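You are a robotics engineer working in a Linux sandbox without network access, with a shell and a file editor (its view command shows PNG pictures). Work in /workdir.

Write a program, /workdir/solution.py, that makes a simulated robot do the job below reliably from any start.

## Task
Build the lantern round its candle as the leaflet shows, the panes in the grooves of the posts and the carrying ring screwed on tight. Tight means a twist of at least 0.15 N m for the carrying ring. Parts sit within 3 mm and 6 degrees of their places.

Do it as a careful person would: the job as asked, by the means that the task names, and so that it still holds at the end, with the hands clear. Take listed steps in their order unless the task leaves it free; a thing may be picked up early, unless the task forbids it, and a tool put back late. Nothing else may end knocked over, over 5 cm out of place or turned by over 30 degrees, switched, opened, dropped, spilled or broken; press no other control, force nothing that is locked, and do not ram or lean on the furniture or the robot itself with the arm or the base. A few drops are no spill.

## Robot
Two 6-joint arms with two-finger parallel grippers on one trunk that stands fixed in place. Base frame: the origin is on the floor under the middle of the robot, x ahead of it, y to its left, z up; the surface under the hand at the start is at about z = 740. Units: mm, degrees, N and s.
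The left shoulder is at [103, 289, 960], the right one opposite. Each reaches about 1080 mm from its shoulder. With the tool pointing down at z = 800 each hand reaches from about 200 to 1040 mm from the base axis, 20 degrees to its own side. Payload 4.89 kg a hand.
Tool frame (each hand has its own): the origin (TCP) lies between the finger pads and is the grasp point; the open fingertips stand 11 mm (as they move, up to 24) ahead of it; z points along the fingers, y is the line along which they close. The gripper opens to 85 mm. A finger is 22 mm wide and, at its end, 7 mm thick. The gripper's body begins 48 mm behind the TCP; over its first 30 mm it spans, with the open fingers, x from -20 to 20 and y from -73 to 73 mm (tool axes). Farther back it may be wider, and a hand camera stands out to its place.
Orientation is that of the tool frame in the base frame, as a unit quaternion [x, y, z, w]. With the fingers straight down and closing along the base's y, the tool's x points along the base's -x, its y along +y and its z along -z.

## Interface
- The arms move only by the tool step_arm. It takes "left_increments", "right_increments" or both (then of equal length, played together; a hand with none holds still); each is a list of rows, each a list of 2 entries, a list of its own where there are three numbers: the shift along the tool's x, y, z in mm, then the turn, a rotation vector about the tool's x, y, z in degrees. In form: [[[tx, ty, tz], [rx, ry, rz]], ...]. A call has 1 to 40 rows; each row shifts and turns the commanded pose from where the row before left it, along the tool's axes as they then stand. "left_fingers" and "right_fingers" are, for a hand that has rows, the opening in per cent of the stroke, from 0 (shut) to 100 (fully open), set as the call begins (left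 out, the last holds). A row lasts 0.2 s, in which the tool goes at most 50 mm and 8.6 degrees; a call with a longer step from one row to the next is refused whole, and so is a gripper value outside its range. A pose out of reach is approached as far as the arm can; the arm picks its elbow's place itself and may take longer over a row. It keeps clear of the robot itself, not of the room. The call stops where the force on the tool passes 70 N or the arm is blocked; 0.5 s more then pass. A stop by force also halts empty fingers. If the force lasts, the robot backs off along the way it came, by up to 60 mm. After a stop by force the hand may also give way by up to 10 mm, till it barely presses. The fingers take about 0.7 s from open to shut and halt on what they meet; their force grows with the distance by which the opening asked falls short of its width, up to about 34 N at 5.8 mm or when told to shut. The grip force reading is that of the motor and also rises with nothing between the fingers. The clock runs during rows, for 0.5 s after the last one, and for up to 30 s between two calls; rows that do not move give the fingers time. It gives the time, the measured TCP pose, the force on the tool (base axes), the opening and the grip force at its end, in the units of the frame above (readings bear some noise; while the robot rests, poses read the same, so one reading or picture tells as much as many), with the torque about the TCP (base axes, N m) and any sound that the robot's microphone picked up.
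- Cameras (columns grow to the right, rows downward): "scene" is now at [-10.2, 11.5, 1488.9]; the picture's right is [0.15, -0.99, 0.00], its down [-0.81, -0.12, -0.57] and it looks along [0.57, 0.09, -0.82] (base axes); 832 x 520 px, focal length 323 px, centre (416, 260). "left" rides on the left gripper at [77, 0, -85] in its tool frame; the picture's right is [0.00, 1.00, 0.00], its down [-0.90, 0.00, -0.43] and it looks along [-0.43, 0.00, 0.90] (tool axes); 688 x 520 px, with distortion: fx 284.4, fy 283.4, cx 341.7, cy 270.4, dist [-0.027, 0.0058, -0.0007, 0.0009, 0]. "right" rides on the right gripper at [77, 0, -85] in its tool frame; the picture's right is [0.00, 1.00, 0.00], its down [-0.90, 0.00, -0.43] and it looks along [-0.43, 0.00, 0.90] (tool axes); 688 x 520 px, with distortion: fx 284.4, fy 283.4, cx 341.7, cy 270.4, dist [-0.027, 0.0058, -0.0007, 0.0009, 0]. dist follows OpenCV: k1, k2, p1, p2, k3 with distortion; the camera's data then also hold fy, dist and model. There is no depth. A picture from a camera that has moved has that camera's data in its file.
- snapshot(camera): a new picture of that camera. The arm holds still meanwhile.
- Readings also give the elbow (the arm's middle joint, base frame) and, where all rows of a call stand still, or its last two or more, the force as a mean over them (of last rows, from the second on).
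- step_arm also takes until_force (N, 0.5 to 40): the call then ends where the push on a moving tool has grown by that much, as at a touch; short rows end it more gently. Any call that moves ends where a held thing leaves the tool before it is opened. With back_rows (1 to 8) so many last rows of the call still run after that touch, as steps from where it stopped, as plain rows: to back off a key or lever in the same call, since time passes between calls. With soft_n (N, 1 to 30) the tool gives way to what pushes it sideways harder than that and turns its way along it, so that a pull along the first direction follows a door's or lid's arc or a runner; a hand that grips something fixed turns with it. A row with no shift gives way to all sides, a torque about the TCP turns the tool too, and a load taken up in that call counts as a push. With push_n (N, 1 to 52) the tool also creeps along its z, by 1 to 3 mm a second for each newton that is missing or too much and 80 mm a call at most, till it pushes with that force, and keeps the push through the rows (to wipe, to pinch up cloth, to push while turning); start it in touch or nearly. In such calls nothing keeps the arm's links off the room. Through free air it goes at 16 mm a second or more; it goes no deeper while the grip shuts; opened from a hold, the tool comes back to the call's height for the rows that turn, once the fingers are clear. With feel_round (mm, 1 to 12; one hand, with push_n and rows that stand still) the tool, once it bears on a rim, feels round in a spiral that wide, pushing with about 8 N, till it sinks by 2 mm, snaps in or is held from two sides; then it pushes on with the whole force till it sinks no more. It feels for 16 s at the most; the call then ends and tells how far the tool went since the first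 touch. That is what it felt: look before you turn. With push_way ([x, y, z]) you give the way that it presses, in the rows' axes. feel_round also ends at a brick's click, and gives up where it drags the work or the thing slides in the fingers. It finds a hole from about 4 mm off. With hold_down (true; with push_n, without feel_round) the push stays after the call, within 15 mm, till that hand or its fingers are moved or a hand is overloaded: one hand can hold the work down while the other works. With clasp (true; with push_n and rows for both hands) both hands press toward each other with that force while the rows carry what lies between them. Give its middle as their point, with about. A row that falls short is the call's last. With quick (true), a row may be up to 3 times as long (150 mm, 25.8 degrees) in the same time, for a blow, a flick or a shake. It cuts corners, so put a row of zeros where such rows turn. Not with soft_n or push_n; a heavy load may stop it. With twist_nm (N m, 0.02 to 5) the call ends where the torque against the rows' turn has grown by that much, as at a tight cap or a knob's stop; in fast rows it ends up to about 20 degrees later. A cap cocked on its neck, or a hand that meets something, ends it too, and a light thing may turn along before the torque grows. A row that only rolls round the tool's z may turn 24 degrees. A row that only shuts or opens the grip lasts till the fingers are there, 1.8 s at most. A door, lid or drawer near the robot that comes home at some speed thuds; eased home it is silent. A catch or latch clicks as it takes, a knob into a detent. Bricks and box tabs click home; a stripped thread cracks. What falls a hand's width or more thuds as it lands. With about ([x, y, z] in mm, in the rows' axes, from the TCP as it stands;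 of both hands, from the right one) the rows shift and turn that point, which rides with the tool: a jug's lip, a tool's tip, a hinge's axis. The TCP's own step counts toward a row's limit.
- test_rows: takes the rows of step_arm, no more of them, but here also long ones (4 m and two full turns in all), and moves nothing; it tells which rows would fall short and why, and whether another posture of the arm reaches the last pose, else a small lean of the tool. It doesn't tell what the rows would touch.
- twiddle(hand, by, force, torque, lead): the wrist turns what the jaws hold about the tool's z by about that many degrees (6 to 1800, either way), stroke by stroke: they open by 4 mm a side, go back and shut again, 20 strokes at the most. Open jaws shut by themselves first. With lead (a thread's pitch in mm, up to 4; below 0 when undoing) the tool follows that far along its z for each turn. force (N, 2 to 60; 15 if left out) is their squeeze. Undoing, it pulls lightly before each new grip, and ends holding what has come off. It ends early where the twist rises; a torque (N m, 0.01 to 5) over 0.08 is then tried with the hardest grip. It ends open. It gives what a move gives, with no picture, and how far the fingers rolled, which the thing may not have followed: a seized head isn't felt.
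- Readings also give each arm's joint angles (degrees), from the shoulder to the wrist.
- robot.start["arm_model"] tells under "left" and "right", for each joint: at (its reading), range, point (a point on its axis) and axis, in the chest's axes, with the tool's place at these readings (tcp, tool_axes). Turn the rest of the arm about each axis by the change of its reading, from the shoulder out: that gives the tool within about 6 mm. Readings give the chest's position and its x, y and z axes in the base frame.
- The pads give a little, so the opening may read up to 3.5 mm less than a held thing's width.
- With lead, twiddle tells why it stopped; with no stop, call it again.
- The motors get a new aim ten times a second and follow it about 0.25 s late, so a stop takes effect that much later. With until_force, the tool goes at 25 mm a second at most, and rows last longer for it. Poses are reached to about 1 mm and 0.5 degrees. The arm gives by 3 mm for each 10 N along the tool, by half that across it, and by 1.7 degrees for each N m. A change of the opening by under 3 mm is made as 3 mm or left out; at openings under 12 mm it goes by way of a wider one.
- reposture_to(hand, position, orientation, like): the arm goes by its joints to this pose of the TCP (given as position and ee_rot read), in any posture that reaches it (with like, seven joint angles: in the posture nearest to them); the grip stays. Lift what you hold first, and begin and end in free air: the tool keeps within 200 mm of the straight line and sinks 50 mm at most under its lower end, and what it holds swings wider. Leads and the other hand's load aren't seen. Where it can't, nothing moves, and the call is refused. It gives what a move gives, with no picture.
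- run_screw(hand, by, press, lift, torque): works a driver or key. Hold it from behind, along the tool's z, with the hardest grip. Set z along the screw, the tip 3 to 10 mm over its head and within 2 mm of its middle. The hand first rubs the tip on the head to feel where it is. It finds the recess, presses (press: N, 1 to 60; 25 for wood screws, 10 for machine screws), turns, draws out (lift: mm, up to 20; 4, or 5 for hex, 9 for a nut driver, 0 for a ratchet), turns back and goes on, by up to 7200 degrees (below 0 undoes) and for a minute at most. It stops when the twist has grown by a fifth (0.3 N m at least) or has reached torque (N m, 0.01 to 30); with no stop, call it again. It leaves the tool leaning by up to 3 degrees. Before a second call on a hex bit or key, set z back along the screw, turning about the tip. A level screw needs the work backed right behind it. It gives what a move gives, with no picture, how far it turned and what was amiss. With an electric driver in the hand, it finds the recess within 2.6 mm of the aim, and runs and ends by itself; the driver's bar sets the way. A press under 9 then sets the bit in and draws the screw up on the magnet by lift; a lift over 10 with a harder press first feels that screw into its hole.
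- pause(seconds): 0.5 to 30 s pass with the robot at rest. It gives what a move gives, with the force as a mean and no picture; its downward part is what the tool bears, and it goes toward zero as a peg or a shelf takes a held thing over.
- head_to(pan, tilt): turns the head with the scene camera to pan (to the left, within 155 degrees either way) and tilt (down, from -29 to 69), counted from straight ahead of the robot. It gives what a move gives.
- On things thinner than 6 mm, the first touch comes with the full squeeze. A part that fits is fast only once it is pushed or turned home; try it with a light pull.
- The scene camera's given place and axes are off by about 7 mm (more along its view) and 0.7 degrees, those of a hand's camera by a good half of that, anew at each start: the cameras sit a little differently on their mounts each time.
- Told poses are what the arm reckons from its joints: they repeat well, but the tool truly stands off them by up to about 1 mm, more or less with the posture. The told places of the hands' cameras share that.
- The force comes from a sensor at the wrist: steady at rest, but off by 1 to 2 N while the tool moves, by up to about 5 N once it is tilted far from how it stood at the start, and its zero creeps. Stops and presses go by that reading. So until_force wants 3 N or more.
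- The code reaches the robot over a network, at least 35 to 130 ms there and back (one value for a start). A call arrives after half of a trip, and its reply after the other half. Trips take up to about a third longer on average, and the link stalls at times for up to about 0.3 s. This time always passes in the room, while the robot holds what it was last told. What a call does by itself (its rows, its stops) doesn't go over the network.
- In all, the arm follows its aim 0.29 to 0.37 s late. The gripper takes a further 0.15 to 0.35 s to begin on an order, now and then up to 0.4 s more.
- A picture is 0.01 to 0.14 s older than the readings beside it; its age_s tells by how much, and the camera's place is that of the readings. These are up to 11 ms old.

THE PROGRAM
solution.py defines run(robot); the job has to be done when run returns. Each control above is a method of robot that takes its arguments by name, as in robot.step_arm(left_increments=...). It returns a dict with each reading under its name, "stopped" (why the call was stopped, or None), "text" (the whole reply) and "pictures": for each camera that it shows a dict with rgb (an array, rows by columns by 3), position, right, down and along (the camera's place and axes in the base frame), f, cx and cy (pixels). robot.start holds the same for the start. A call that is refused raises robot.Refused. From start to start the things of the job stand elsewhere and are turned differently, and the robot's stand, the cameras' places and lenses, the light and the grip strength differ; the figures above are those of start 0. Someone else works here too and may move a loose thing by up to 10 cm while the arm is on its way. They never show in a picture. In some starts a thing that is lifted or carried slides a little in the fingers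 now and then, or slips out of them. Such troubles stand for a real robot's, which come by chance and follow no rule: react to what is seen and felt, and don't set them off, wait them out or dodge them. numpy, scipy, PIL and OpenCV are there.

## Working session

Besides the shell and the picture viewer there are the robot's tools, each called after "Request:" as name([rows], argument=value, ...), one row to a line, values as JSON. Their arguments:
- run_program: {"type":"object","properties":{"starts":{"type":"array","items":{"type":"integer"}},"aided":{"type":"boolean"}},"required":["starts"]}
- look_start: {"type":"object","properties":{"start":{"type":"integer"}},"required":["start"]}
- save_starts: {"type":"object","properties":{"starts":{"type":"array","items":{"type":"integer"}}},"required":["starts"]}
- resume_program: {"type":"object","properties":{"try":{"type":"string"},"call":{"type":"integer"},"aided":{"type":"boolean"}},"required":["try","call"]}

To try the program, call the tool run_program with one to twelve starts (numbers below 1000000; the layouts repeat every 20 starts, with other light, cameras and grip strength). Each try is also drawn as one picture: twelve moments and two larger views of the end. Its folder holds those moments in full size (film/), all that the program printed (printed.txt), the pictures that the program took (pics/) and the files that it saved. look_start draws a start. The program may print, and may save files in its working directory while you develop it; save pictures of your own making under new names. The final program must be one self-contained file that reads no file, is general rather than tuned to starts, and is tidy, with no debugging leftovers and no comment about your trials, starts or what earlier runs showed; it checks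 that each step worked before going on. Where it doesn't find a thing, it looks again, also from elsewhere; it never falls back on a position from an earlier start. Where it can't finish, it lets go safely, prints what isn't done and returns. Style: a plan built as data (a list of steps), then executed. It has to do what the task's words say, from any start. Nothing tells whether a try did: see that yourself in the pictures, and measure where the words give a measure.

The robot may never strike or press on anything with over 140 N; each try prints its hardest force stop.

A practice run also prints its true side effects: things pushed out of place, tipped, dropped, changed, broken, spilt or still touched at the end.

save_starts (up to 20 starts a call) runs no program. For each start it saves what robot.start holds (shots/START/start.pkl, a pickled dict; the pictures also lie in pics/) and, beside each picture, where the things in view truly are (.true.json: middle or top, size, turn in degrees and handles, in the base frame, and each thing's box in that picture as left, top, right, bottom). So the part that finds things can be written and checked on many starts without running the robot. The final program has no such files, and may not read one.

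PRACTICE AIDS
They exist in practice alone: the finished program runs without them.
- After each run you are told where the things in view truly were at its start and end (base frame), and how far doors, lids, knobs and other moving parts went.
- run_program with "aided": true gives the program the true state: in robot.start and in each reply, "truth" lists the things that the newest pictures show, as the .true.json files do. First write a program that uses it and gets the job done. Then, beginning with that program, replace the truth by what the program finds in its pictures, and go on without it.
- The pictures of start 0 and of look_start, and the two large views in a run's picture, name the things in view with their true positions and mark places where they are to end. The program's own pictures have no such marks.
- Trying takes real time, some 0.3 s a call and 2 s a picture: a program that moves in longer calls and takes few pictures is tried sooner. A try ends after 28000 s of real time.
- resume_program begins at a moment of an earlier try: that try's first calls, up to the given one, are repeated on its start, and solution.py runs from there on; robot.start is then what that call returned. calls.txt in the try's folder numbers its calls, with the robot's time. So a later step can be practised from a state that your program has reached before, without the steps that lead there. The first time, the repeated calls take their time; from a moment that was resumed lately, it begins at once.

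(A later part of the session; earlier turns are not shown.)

```bash
cd /workdir && wc -l src/* && cat src/a_geometry.py src/b_models.py
```

```text
  256 src/a_geometry.py
  117 src/b_models.py
  406 src/c_vision.py
  287 src/d_motion.py
  279 src/e_bench.py
  458 src/f_job.py
 1803 total
"""Builds the lantern: candle, posts, panes, roof, vent hood and carrying ring.

Every part is a small solid model. It is found by its colour, measured by fitting the
model's edges to the hand cameras' pictures, and set in place by touch.
Units: mm, degrees, N. Poses are 4 x 4 matrices in the robot's base frame.
"""
import itertools
from dataclasses import dataclass, field, replace
from functools import cached_property

import cv2
import numpy as np
from scipy.spatial import ConvexHull
from scipy.spatial.transform import Rotation

RANDOM = np.random.default_rng(0)
UP = np.array([0.0, 0.0, 1.0])


class Trouble(Exception):
    """A move or a check failed; the step is looked at afresh and tried again."""
    weight = 1


class Stuck(Trouble):
    """A trouble that trying again will hardly cure."""
    weight = 4


# ---------------------------------------------------------------- poses

def shift(x=0.0, y=0.0, z=0.0):
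    pose = np.eye(4)
    pose[:3, 3] = x, y, z
    return pose


def turn(x=0.0, y=0.0, z=0.0):
    """The pose of a rotation vector."""
    pose = np.eye(4)
    pose[:3, :3] = cv2.Rodrigues(np.radians([x, y, z]))[0]
    return pose


def nudge(six):
    """The pose of a shift and a rotation vector, or a stack of them."""
    flat = np.reshape(six, (-1, 6))
    poses = np.tile(np.eye(4), (len(flat), 1, 1))
    poses[:, :3, 3] = flat[:, :3]
    poses[:, :3, :3] = Rotation.from_rotvec(flat[:, 3:], degrees=True).as_matrix()
    return poses.reshape(*np.shape(six)[:-1], 4, 4)


def rotation_vector(pose):
    return Rotation.from_matrix(pose[..., :3, :3]).as_rotvec(degrees=True)


def inverse(pose):
    return np.linalg.inv(pose)


def moved(pose, points):
    """Points carried by a pose, or by each of a stack of poses."""
    return points @ np.swapaxes(pose[..., :3, :3], -1, -2) + pose[..., None, :3, 3]


def length(vector):
    return np.linalg.norm(vector, axis=-1)


def unit(vector):
    return vector / np.maximum(length(vector)[..., None], 1e-9)


def angle(a, b):
    return np.degrees(np.arccos(np.clip((unit(a) * unit(b)).sum(-1), -1, 1)))


def heading(vector):
    return np.degrees(np.arctan2(vector[1], vector[0]))


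def wrapped(degrees):
    return (degrees + 180) % 360 - 180


def spun(step):
    return np.array([turn(z=spin) for spin in range(0, 360, step)])


def least_turned(poses, like):
    return poses[length(rotation_vector(inverse(poses) @ like)).argmin()]


UPRIGHT, DOWN = np.eye(4), turn(y=180)


# ---------------------------------------------------------------- boxes, for keeping clear

def box(x, y, z):
    """A box from its three ranges: a pose whose axes are scaled to its half sizes."""
    ranges = np.array([x, y, z], float)
    return shift(*ranges.mean(1)) @ np.diag([*np.ptp(ranges, axis=1) / 2, 1])


def centred(x, y, z):
    """A box of width x and y round the z axis, over the range z."""
    return box((-x / 2, x / 2), (-y / 2, y / 2), z)


def corners(cuboid):
    return moved(cuboid, np.array(list(itertools.product((-1.0, 1.0), repeat=3))))


def grown(boxes, margin):
    boxes = np.array(boxes, float)
    boxes[..., :3, :3] *= 1 + margin / np.linalg.norm(boxes[..., :3, :3], axis=-2, keepdims=True)
    return boxes


def beam(start, end, side, across, thick=None):
    """A box from start to end that is thick along side; each may be a stack."""
    start, end, side = np.broadcast_arrays(start, end, side)
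    pose = np.zeros((*start.shape[:-1], 4, 4))
    axes = (side * (thick or across) / 2, np.cross(unit(end - start), side) * across / 2,
            (end - start) / 2, (start + end) / 2)
    pose[..., :3, :], pose[..., 3, 3] = np.stack(axes, -1), 1
    return pose


def clearance(movers, fixed, far=40.0):
    """For each set of boxes in movers the gap to the fixed ones, up to far; below 0 if they meet."""
    a, b = np.reshape(movers, (-1, 4, 4)), np.reshape(fixed, (-1, 4, 4))
    spans = np.abs(a[:, None, :3, :3]).sum(-1) + np.abs(b[None, :, :3, :3]).sum(-1)
    apart = a[:, None, :3, 3] - b[None, :, :3, 3]
    i, j = np.nonzero((np.abs(apart) - spans).max(-1) < far)
    edges = np.concatenate([a[i, :3, :3], b[j, :3, :3]], 2)
    faces = unit(edges.transpose(0, 2, 1))
    crossed = np.cross(faces[:, :3, None], faces[:, None, 3:]).reshape(-1, 9, 3)
    crossed = np.where(length(crossed)[..., None] > 1e-3, unit(crossed), faces[:, :1])
    axes = np.concatenate([faces, crossed], 1)
    gaps = np.abs(axes @ apart[i, j, :, None])[..., 0] - np.abs(axes @ edges).sum(-1)
    least = np.full(len(a), far)
    np.minimum.at(least, i, gaps.max(1))
    return least.reshape(np.shape(movers)[:-2]).min(-1)


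def behind(boxes, eye, points):
    """Which points lie behind or inside one of the boxes, seen from eye."""
    hidden = np.zeros(len(points), bool)
    for back in inverse(np.reshape(boxes, (-1, 4, 4))):
        start = moved(back, eye[None])
        step = moved(back, points) - start + 1e-9
        one, other = (-1 - start) / step, (1 - start) / step
        enters, leaves = np.minimum(one, other).max(1), np.maximum(one, other).min(1)
        hidden |= np.maximum(enters, 0) < np.minimum(leaves, 1)
    return hidden


# ---------------------------------------------------------------- shapes, for seeing

GREEN, IRON, BRASS, WOOD, WAX, PAPER, HOLE, GLASS = range(8)


class Solid:
    """A convex piece of one colour."""

    def __init__(self, colour, points):
        self.colour, self.points = colour, np.asarray(points, float)
        self.hull = ConvexHull(self.points)
        self.planes = np.unique(self.hull.equations.round(5), axis=0)

    def holds(self, points):
        return (points @ self.planes[:, :3].T + self.planes[:, 3] < 0).all(-1)

    def hides(self, eye, points):
        """Which points lie behind or inside this piece, seen from eye."""
        near = self.planes[:, :3] @ eye + self.planes[:, 3] + 0.2
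        far = points @ self.planes[:, :3].T + self.planes[:, 3] + 0.2
        cut = near / np.where(near == far, 1e-9, near - far)
        enters = np.where(near > 0, np.where(far > 0, 2, cut), 0).max(1)
        leaves = np.where((near <= 0) & (far > 0), cut, 1).min(1)
        return enters < leaves

    def edges(self):
        """The two ends and the two face normals of each edge."""
        normals = self.hull.equations[:, :3]
        for i, neighbours in enumerate(self.hull.neighbors):
            for k, j in enumerate(neighbours):
                if j > i and normals[i] @ normals[j] < 0.9999:
                    yield *self.points[np.delete(self.hull.simplices[i], k)], normals[i], normals[j]

    def skin(self, per_mm2):
        """Points strewn over the surface, and their normals."""
        triangles = self.points[self.hull.simplices]
        areas = length(np.cross(triangles[:, 1] - triangles[:, 0], triangles[:, 2] - triangles[:, 0]))
        which = RANDOM.choice(len(areas), int(self.hull.area * per_mm2) + 1, p=areas / areas.sum())
        mix = RANDOM.dirichlet([1, 1, 1], len(which))
        return (mix[:, None] @ triangles[which])[:, 0], self.hull.equations[which, :3]


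def circle(radius, z, sides=36):
    a = np.radians(np.arange(sides) * 360 / sides)
    return np.c_[radius * np.cos(a), radius * np.sin(a), np.full(sides, z)]


def rectangle(x, y, z):
    return np.array([[x, y, 2 * z], [-x, y, 2 * z], [-x, -y, 2 * z], [x, -y, 2 * z]]) / 2


def block(colour, cuboid):
    return Solid(colour, corners(cuboid))


def lathed(colour, *profile):
    """A round piece from (radius, height) pairs."""
    return Solid(colour, np.vstack([circle(radius, z) for radius, z in profile]))


def hoop(colour, radius, section, pose=np.eye(4), pieces=24):
    """A ring round the pose's z axis; section lists (outward, upward) points of its wall."""
    wall = np.array([(radius + out, 0, up) for out, up in section], float)
    cuts = [moved(pose @ turn(z=k * 360 / pieces), wall) for k in range(pieces + 1)]
    return [Solid(colour, np.vstack(pair)) for pair in itertools.pairwise(cuts)]


class Shape:
    """Solids, boxes that wrap them, the turns that leave it alike, and the outlines of holes in its top."""

    def __init__(self, solids, boxes, alike=(UPRIGHT,), holes=(), pitch=2.0):
        self.solids, self.boxes, self.alike = solids, np.array(boxes), np.array(alike)
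        self.points = np.vstack([solid.points for solid in solids])
        self.middle = (self.points.min(0) + self.points.max(0)) / 2
        self.radius = length(self.points - self.middle).max()
        solids = [solid for solid in solids if solid.colour != GLASS]
        lines = [(*edge, solid.colour) for solid in solids for edge in solid.edges()]
        lines += [(a, b, UP, UP, HOLE) for hole in holes for a, b in zip(hole, np.roll(hole, 1, 0))]
        samples = []
        for a, b, one, other, colour in lines:
            count = max(1, round(length(b - a) / pitch))
            samples += [(a + (b - a) * (k + 0.5) / count, unit(b - a), one, other, [colour] * 3)
                        for k in range(count)]
        at, along, one, other, colour = np.array(samples).transpose(1, 0, 2)
        flush = self.holds(at + 0.3 * unit(one - other)) \
            | self.holds(at - 0.3 * unit(one - other))
        real = (colour[:, 0] == HOLE) | self.holds(at + 0.3 * (one + other)) | ~flush
        self.edge = at[real], along[real], one[real], other[real], colour[real, 0].astype(int)
        density = 900 / sum(solid.hull.area for solid in solids)
        skins = [(*solid.skin(density), solid.colour) for solid in solids]
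        at, normal = (np.vstack([skin[k] for skin in skins]) for k in (0, 1))
        colour = np.concatenate([[skin[2]] * len(skin[0]) for skin in skins])
        bare = RANDOM.permutation(np.flatnonzero(~self.holds(at + 0.3 * normal)))
        self.skin = at[bare], normal[bare], colour[bare]

    def holds(self, points):
        return np.any([solid.holds(points) for solid in self.solids if solid.colour != GLASS], 0)


# ---------------------------------------------------------------- the lantern kit

CORNERS = list(itertools.product((-50, 50), repeat=2))
POST_ENDS = (UPRIGHT, shift(z=164) @ DOWN)
PANE_ENDS = (UPRIGHT, shift(z=139) @ DOWN)

BASE = Shape(
    [block(IRON, centred(132, 132, (2.5, 26))),
     *hoop(BRASS, 26.1, itertools.product((0, 4.3), (26, 33.4)))],
    [centred(132, 132, (0, 26)), centred(60, 60, (26, 34))], spun(90),
    [rectangle(9, 9, 26) + (x, y, 0) for x, y in CORNERS])

CANDLE = Shape(
    [lathed(WAX, (25, 1), (25, 67.5), (23.6, 70.2)), lathed(BRASS, (1, 70.2), (3.8, 76), (1, 88))],
    [centred(48, 48, (0, 70)), centred(6, 6, (70, 89))], spun(30))

POST = Shape(
    [block(IRON, centred(16, 16, (12, 152))), block(IRON, centred(8, 8, (0, 164)))],
    [centred(16, 16, (12, 152)), centred(8, 8, (0, 164))], [end @ spin for end in POST_ENDS for spin in spun(90)])

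PANE = Shape(
    [block(BRASS, shift(x) @ centred(7.5, 4, (0, 139))) for x in (-41.25, 41.25)]
    + [block(BRASS, centred(75, 4, z)) for z in ((0, 4.3), (134.7, 139))]
    + [block(BRASS, centred(2.8, 3.5, (4.3, 134.7))), block(BRASS, centred(75, 3.5, (68.1, 70.9))),
       block(GLASS, centred(76, 1, (4, 135)))],
    [centred(90, 4, (0, 139))], [end @ spin for end in PANE_ENDS for spin in spun(180)])

ROOF = Shape(
    [block(IRON, centred(132, 132, (0, 15))),
     Solid(IRON, np.vstack([rectangle(118.6, 118.6, 15), rectangle(118.6, 118.6, 17), rectangle(37, 37, 38)])),
     lathed(IRON, (17, 38), (17, 58)), lathed(BRASS, (3, 58), (3, 76))],
    [centred(132, 132, (0, 16)), centred(110, 110, (16, 23)), centred(84, 84, (23, 31)),
     centred(54, 54, (31, 38)), centred(34, 34, (38, 58)), centred(6, 6, (58, 77))], spun(90))

HOOD = Shape(
    [lathed(BRASS, (26, 0), (26, 8), (3.7, 11))],
    [centred(50, 50, (0, 11))], spun(30), [circle(3.7, 11, 12)])

EYE = shift(z=29) @ turn(x=90)
RING = Shape(
    [lathed(BRASS, (11.7, 0), (11.7, 9.3)), *hoop(BRASS, 15.8, circle(3.5, 0, 12)[:, :2], EYE)],
    [centred(22, 22, (0, 10)), centred(37, 7, (10, 47))], spun(180), pitch=3.0)

POST_HOLDER = Shape([block(WOOD, centred(190, 60, (0, 28)))], [centred(190, 60, (0, 28))], spun(180))
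PANE_HOLDER = Shape([block(WOOD, centred(120, 180, (0, 24)))], [centred(120, 180, (0, 24))], spun(180))

SLOTS = {POST: [shift(x, 0, 16) for x in (-72, -24, 24, 72)], PANE: [shift(0, y, 8) for y in (-66, -22, 22, 66)]}

SHEET = shift(-96) @ turn(y=27)
LEAFLET = Shape(
    [block(PAPER, SHEET @ centred(3, 420, (0, 297)))],
    [SHEET @ centred(10, 424, (0, 300)), box((0, 100), (-212, 212), (0, 200))], pitch=6.0)


@dataclass(eq=False)
class Grip:
    """The tool's pose in a part's frame, the part's width there, and how awkward that is."""
    pose: np.ndarray
    width: float
    cost: float


def grips(width, spins, height, leans=(0,), backs=(0,), aside=0, ends=(UPRIGHT,), cost=0):
    """Grips on a spot at that height: the tool leans from the part's axis, stands back from the spot and aside."""
    return [Grip(end @ shift(z=height) @ turn(z=spin) @ DOWN @ turn(y=sign * lean) @ shift(-sign * aside, 0, -back),
                 width, cost + 2 * lean + 12 * back)
            for end, spin, lean, back in itertools.product(ends, spins, leans, backs)
            for sign in ((1, -1) if lean else (1,))]


def resting(shape, *turns):
    """The shape's poses on a level top when it is turned in these ways."""
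    return [shift(z=-moved(pose, shape.points)[:, 2].min()) @ pose for pose in turns]


@dataclass
class Kind:
    """How one sort of part lies, is held and goes home."""
    rests: list     # its poses on a level top, the handiest first
    grips: list
    gape: float     # how much wider than the part the fingers open
    reach: float    # the straight way onto the grip
    depth: float    # the straight way into its place
    mouth: float    # how much of that way it may catch on a rim
    push: float
    play: tuple     # how far it may sit off in the fingers: along and round the tool's x, y and z


ALL_ROUND, FOUR_WAYS, TWO_WAYS = range(0, 360, 15), range(0, 360, 90), (0, 180)
PANE_EDGES = ([end @ shift(x) for end in PANE_ENDS for x in (0, -22, 22)]
              + [shift(z=z) @ turn(y=side) @ shift(z=-94) for side in (-90, 90) for z in (25, 69.5, 114)])
KINDS = {
    CANDLE: Kind([UPRIGHT, *resting(CANDLE, turn(y=90))],
                 grips(50, ALL_ROUND, 56) + grips(50, ALL_ROUND, 48, (20, 45, 65, 90), (4, 12)),
                 gape=20, reach=65, depth=7.5, mouth=5, push=5, play=(1.5, 0.8, 4, 0.5, 2, 0.1)),
    POST: Kind(resting(POST, turn(y=90)),
               grips(16, FOUR_WAYS, 129, ends=POST_ENDS)
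               + grips(16, FOUR_WAYS, 135, (20, 45, 65), (0, 8, 14, 18, 20, 22), 5, POST_ENDS)
               + grips(16, FOUR_WAYS, 135, (90,), (0, 8, 14, 17, 19), 0, POST_ENDS)
               + grips(16, FOUR_WAYS, 92, (65, 90), (0, 8, 14, 17, 19), 0, POST_ENDS),
               gape=18, reach=75, depth=12, mouth=6, push=5, play=(1.5, 0.8, 4, 0.2, 1.5, 0.03)),
    PANE: Kind(resting(PANE, turn(x=90)),
               grips(4, TWO_WAYS, 130, ends=PANE_ENDS)
               + grips(4, TWO_WAYS, 130, (0, 25, 50), (0, 9, 17), ends=PANE_EDGES, cost=80),
               gape=13, reach=50, depth=152, mouth=19, push=6, play=(2, 0.8, 3, 0.3, 1.5, 0.2)),
    ROOF: Kind([UPRIGHT], grips(34, ALL_ROUND, 64) + grips(34, ALL_ROUND, 51, (15, 30), (13, 17), -4),
               gape=18, reach=55, depth=12, mouth=6, push=8, play=(1.5, 0.8, 3, 0.5, 2, 3)),
    HOOD: Kind([UPRIGHT], grips(52, ALL_ROUND, 5, backs=(17,)) + grips(52, ALL_ROUND, 5, (15, 30), (17.5, 19), -6),
               gape=18, reach=40, depth=18, mouth=10, push=5, play=(1.5, 0.8, 2, 1, 2, 0.1)),
    RING: Kind(resting(RING, UPRIGHT, turn(y=102.6) @ turn(z=90)),
               grips(7, TWO_WAYS, 39)
               + [grip for leans, aside in (((57, 67, 78), 6.3), ((90, 103), 0), ((120, 138), -6.3))
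                  for grip in grips(38, (90, 270), 29, leans, (17.5, 18.5, 19.5), aside)],
               gape=16, reach=50, depth=4, mouth=3, push=3, play=(1.5, 0.8, 2, 0.3, 3, 0.2)),
}
```

```bash
cd /workdir && cat src/d_motion.py
```

```text
# ---------------------------------------------------------------- the arms

STROKE = 85.0
CAMERA = shift(77, 0, -85) @ turn(y=-25.5) @ turn(z=90)
UPPER_ARM, FOREARM, WRIST_OFFSET, WRIST_LINK, HAND_LENGTH = 425.0, 392.2, 134.0, 99.7, 242.0
LITTER = 190.0    # the most that a lost part may stand over the table
PARKING = [(400, 520, 1120), (330, 700, 1120), (130, 720, 1150)]
STILL = [[0.0, 0.0, 0.0], [0.0, 0.0, 0.0]]


def fingertip(opening):
    """How far the fingertips stand ahead of the TCP."""
    return np.sqrt(57.0 ** 2 - (opening / 2 - 5.5) ** 2) - 33.0


def hand_boxes(opening):
    """The gripper in the tool frame; the last box is its camera."""
    inner, tip = opening / 2, fingertip(opening)
    knuckle = np.array([0, inner + 19, tip - 47])
    pivot = np.array([0, 50 + opening / 12, -66 - opening / 4])
    finger = np.array([box((-11, 11), (inner, inner + 7.5), (tip - 38, tip)),
                       box((-14, 14), (inner + 2, inner + 15), (tip - 52, tip - 29)),
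                       beam(knuckle, pivot, np.array([1.0, 0, 0]), 25, 39)])
    return np.array([*finger, *turn(z=180) @ finger, centred(40, 84, (-80, -54)), centred(76, 84, (-145, -72)),
                     box((-58, -30), (-19, 19), (-128, -81)), box((30, 102), (-23, 23), (-130, -70))])


def swept(start, end, fractions, extra_turns=0):
    """Poses between two tool poses; the roll round the tool may take the long way."""
    relative = inverse(start) @ end
    lean = unit(np.cross(UP, relative[:3, 2])) * angle(UP, relative[:3, 2])
    roll = heading((turn(*-lean) @ relative)[:3, 0]) + 360 * extra_turns
    poses = np.array([start @ turn(*lean * f) @ turn(z=roll * f) for f in fractions])
    poses[:, :3, 3] = start[:3, 3] + np.outer(fractions, end[:3, 3] - start[:3, 3])
    return poses


def eased(rows):
    """Fractions of a move that takes at least so many rows, gentle at both ends."""
    count = int(np.ceil(rows)) + 2
    paces = np.minimum(3, np.minimum(np.arange(1, count + 1), np.arange(count, 0, -1)))
    return np.cumsum(paces) / paces.sum()


class Arm:
    def __init__(self, bench, name):
        self.bench, self.name, self.camera = bench, name, Camera()
        self.side = 1 if name == 'left' else -1
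        model = bench.robot.start['arm_model'][name]
        self.shoulder = np.add(model['point'][0], bench.readings['chest position'])
        self.aim = self.pose
        self.load = self.hold = self.held_width = None

    def reading(self, key):
        return np.array(self.bench.readings[f'{self.name}_{key}'], float)

    @property
    def pose(self):
        pose = shift(*self.reading('position'))
        pose[:3, :3] = Rotation.from_quat(self.reading('ee_rot')).as_matrix()
        return self.camera.offset @ pose

    @property
    def opening(self):
        return float(np.clip(self.reading('opening'), 0, STROKE))

    @property
    def other(self):
        return next(arm for arm in self.bench.arms if arm is not self)

    def posture(self, poses):
        """For tool poses: whether each is within easy reach, the last joint, the links' boxes."""
        x, z = poses[..., :3, 0], poses[..., :3, 2]
        wrist = poses[..., :3, 3] - HAND_LENGTH * z
        out = wrist - self.shoulder
        radius = np.maximum(length(out[..., :2]), WRIST_OFFSET)
        swing = np.arctan2(out[..., 1], out[..., 0]) + self.side * np.arcsin(WRIST_OFFSET / radius)
        ahead = np.stack([np.cos(swing), np.sin(swing), 0 * swing], -1)
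        normal = np.cross(UP, ahead)
        inward = -self.side * normal
        link = unit(np.cross(z, normal))
        bend = wrist - WRIST_LINK * link
        far, high = ((bend - self.shoulder) * ahead).sum(-1), bend[..., 2] - self.shoulder[2]
        fold = np.arccos(np.clip((far ** 2 + high ** 2 - UPPER_ARM ** 2 - FOREARM ** 2)
                                 / (2 * UPPER_ARM * FOREARM), -1, 1))
        lift = np.arctan2(far, high) - np.arctan2(FOREARM * np.sin(fold), UPPER_ARM + FOREARM * np.cos(fold))
        droop = np.degrees(lift + fold - np.arctan2(-link[..., 2], (link * ahead).sum(-1)))
        roll = np.degrees(np.arctan2((np.cross(x, link) * z).sum(-1), -(x * link).sum(-1)))
        easy = ((radius > 230) & (np.abs(np.degrees(fold) - 85) < 69) & (np.abs(droop - 105) < 115)
                & (np.abs((z * normal).sum(-1)) < 0.94) & (np.abs(roll) < 170))
        elbow = self.shoulder + UPPER_ARM * (np.sin(lift)[..., None] * ahead + np.cos(lift)[..., None] * UP)
        links = [beam(self.shoulder + 138 * inward, elbow + 138 * inward, normal, 120),
                 beam(elbow - 70 * inward, elbow + 210 * inward, ahead, 125),
                 beam(elbow + 7 * inward, bend - 127 * inward, normal, 100),
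                 beam(bend - 185 * inward, bend, link, 90),
                 beam(bend - 60 * link, wrist, normal, 86),
                 beam(wrist - 60 * z, wrist + 100 * z, link, 80)]
        return easy, roll, np.stack(links, -3)

    def body(self, poses, opening=None):
        """Boxes round the arm and hand at these tool poses."""
        hand = poses[..., None, :, :] @ hand_boxes(self.opening if opening is None else opening)
        return np.concatenate([self.posture(poses)[2], hand], -3)

    def room(self, poses, opening=None, load=None, ignore=(), keep_off=()):
        """The clearance of the arm at each pose, with boxes that it carries; -99 out of reach."""
        easy = self.posture(poses)[0]
        gaps = np.full(len(poses), -99.0)
        if easy.any():
            movers = self.body(poses[easy], opening)
            if load is not None:
                movers = np.concatenate([movers, poses[easy, None] @ load], 1)
            fixed = np.vstack([self.bench.obstacles(self, ignore), np.reshape(keep_off, (-1, 4, 4))])
            gaps[easy] = np.concatenate([clearance(movers[k:k + 200], fixed) for k in range(0, len(movers), 200)])
        return gaps

    def carried(self):
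        """The boxes of the held part in the tool frame."""
        return self.hold @ self.load.shape.boxes if self.load else None

    # ---- moving

    def play(self, path, opening=None, rest=0, **guard):
        """Plays tool poses as rows; tells why they were stopped, if they were."""
        steps = inverse(np.array([self.aim, *path[:-1]])) @ path
        rows = [[step[:3, 3].tolist(), rotation_vector(step).tolist()] for step in steps] + [STILL] * rest
        if opening is not None:
            guard[f'{self.name}_fingers'] = float(np.clip(100 * opening / STROKE, 0, 100))
        for first in range(0, len(rows), 40):
            reply = self.bench.call('step_arm', **{f'{self.name}_increments': rows[first:first + 40]}, **guard)
            if reply['stopped'] or 'out of reach' in reply['text']:
                return reply['stopped'] or 'its aim is out of reach'
        return None

    def follow(self, path, opening=None, rest=0, **guard):
        """Moves along tool poses; tells whether the guard ended the move."""
        begin, stopped = self.aim, self.play(path, opening, rest, **guard)
        felt = bool(stopped and guard and 'out of reach' not in stopped)
        self.aim = self.nearest(begin, path[-1]) if felt else self.pose if stopped else path[-1]
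        if not stopped and not guard and length(self.reading('wrist_force')) > 25:
            self.retrace(begin, path)
            stopped = 'it pressed on something'
        error = inverse(self.aim) @ self.pose
        astray = max(length(error[:3, 3]) / 3.5, length(rotation_vector(error)) / 2)
        if astray > 1:
            self.aim = self.pose
        self.check_load(stopped)
        if stopped and not felt or not stopped and astray > 3:
            raise Trouble(f'the {self.name} arm was stopped: {stopped or "it fell short"}')
        return felt

    def retrace(self, begin, path):
        """Backs along the path to well before where the tool is held up."""
        back = np.array([*path[::-1], begin])
        reached = length(back[:, :3, 3] - self.pose[:3, 3]).argmin()
        far = reached + np.argmax(np.append(length(back[reached:-1, :3, 3] - self.pose[:3, 3]) > 25, True))
        self.aim = self.pose if self.play(back[:far + 1]) else back[far]

    def nearest(self, begin, end):
        """Where the aim stays on a straight move that was ended early."""
        way = end[:3, 3] - begin[:3, 3]
        if length(rotation_vector(inverse(begin) @ end)) > 2:
            return self.pose
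        done = (self.pose[:3, 3] - begin[:3, 3]) @ way / max(way @ way, 1e-9)
        return swept(begin, end, [done])[0]

    def check_load(self, stopped):
        if self.load is None:
            return
        self.load.pose = self.pose @ self.hold
        if 'left the tool' in (stopped or '') or self.opening < self.held_width - 3:
            lost, self.load, self.aim = self.load, None, self.pose
            lost.found = False
            raise Trouble(f'the {lost.name} slipped out of the fingers')

    def leg(self, start, end, pace):
        """A straight move at pace mm a row, rolling the way that the last joint allows."""
        for extra_turns in (0, 1, -1):
            coarse = swept(start, end, np.linspace(0, 1, 9), extra_turns)
            if np.abs(np.diff(self.posture(coarse)[1])).max() < 120:
                break
        turned = length(rotation_vector(inverse(coarse[:-1]) @ coarse[1:])).sum()
        rows = max(length(end[:3, 3] - start[:3, 3]) / pace, turned / 8.0)
        return swept(start, end, eased(rows), extra_turns)

    def line(self, goal, pace=15.0, opening=None, rest=0):
        self.follow(self.leg(self.aim, goal, pace), opening, rest)

    def feel(self, goal, force, pace=3.0):
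        """Moves straight toward goal till the push grows by force; tells whether it did."""
        rows = int(length(goal[:3, 3] - self.aim[:3, 3]) / pace) + 1
        return self.follow(swept(self.aim, goal, np.arange(1, rows + 1) / rows), until_force=force)

    def grip(self, opening):
        self.follow(self.aim[None], opening)

    def route(self, goal, opening=None):
        """The shortest clear way to goal among straight ones with a few corners."""
        load, opening = self.carried(), max(self.opening, opening or 0)
        ends = np.array([self.aim, goal])
        snug = np.minimum(self.room(ends, opening, load), 8) - 1
        for stops in detours(*ends) if snug[1] > -5 else ():
            path = np.vstack([self.leg(a, b, 25.0 if self.load else 40.0)
                              for a, b in itertools.pairwise([self.aim, *stops, goal])])
            from_ends = length(path[:, None, :3, 3] - ends[:, :3, 3])
            slack = np.where(snug > -99, np.maximum(from_ends - 60, 0) / 6, 200 * (from_ends > 40))
            needed = np.minimum(16, (snug + slack).min(1))
            if all((self.room(poses, opening, load) >= needed[some]).all() for some, poses in strides(path)):
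                return path
        raise Trouble(f'the {self.name} arm finds no clear way')

    def travel(self, goal, opening=None, **guard):
        """Goes to goal round all that is known; the other arm makes way if need be."""
        try:
            path = self.route(goal, opening)
        except Trouble:
            self.other.park(self.body(swept(self.aim, goal, np.linspace(0, 1, 6))))
            path = self.route(goal, opening)
        if self.follow(path, opening, rest=1, **guard):
            self.line(self.aim @ shift(z=-20))
            raise Trouble(f'the {self.name} hand met something')
        self.aim = swept(self.aim, self.pose, [0.25])[0]
        if length(self.aim[:3, 3] - goal[:3, 3]) > 1.5:
            self.line(goal, rest=1)

    def settle(self, goal, spot):
        """Goes to goal and trims the aim till the spot of the tool frame stands where it should."""
        self.line(goal, 8.0)
        for _ in range(3):
            error = (moved(goal, spot[None]) - moved(self.pose, spot[None]))[0]
            if np.abs(error[:2]).max() < 0.55:
                break
            self.follow((shift(*error) @ self.aim)[None])

    def rise(self):
        """Lifts the hand, feeling its way, till it is above all that may lie on the table."""
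        boxes = [*self.aim @ hand_boxes(self.opening), *(self.load.boxes if self.load else ())]
        lift = self.bench.level + LITTER + 15 - min(corners(cuboid)[:, 2].min() for cuboid in boxes)
        if lift > 5:
            ways = np.vstack([UP, circle(0.25, 1, 8), circle(0.6, 1, 8)])
            paths = np.array([[shift(*lift * share * way) @ self.aim for share in (0.15, 0.3, 0.5, 0.75, 1)]
                              for way in ways])
            gaps = self.room(paths.reshape(-1, 4, 4), load=self.carried()).reshape(len(ways), -1).min(1)
            self.feel(paths[np.minimum(gaps, 3).argmax(), -1], 12, 5.0)

    def park(self, keep_off=()):
        """Goes to the first of its waiting places that is clear."""
        spots = np.array([shift(x, y * self.side, z) @ DOWN for x, y, z in PARKING])
        spot = spots[np.minimum(self.room(spots, STROKE, self.carried(), keep_off=keep_off), 30).argmax()]
        if length(self.aim[:3, 3] - spot[:3, 3]) > 5:
            opening = None if self.load else STROKE
            self.follow(self.route(spot, opening), opening)


def strides(path):
    """Parts of a path to check: a few poses first, then all, then those half way between."""
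    yield slice(2, None, 5), path[2::5]
    yield slice(None), path
    yield slice(1, None), np.array([swept(a, b, [0.5])[0] for a, b in itertools.pairwise(path)])


def detours(start, goal):
    """Lists of corner poses between start and goal, the short and low ones first."""
    def at_height(pose, z):
        return [shift(z=z - pose[2, 3]) @ pose] if z > pose[2, 3] + 5 else []

    def cost(stops):
        points = np.array([pose[:3, 3] for pose in (start, *stops, goal)])
        return length(np.diff(points, axis=0)).sum() + 25 * len(stops)

    def beside(pose):
        return shift(*RANDOM.normal(0, 25, 2), RANDOM.uniform(0, 40)) @ pose if RANDOM.random() < 0.4 else pose

    heights = sorted({start[2, 3] + rise for rise in (0, 25, 60, 110, 170, 250, 340)}
                     | {goal[2, 3] + rise for rise in (0, 25, 60, 110)})
    ways = [[]] + [at_height(start, z) + at_height(goal, z) for z in heights]
    for z in RANDOM.choice(heights, 300):
        corner = (start, goal)[RANDOM.integers(2)].copy()
        mix = RANDOM.uniform(-0.1, 1.1)
        corner[:2, 3] = mix * start[:2, 3] + (1 - mix) * goal[:2, 3] + RANDOM.normal(0, 80, 2)
        corner[2, 3] = z
        first, last = beside(start), beside(goal)
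        stops = [first, *at_height(first, z), *[corner] * (RANDOM.random() < 0.7), *at_height(last, z), last]
        ways.append([stop for stop in stops if stop is not start and stop is not goal])
    return sorted(ways, key=cost)
```

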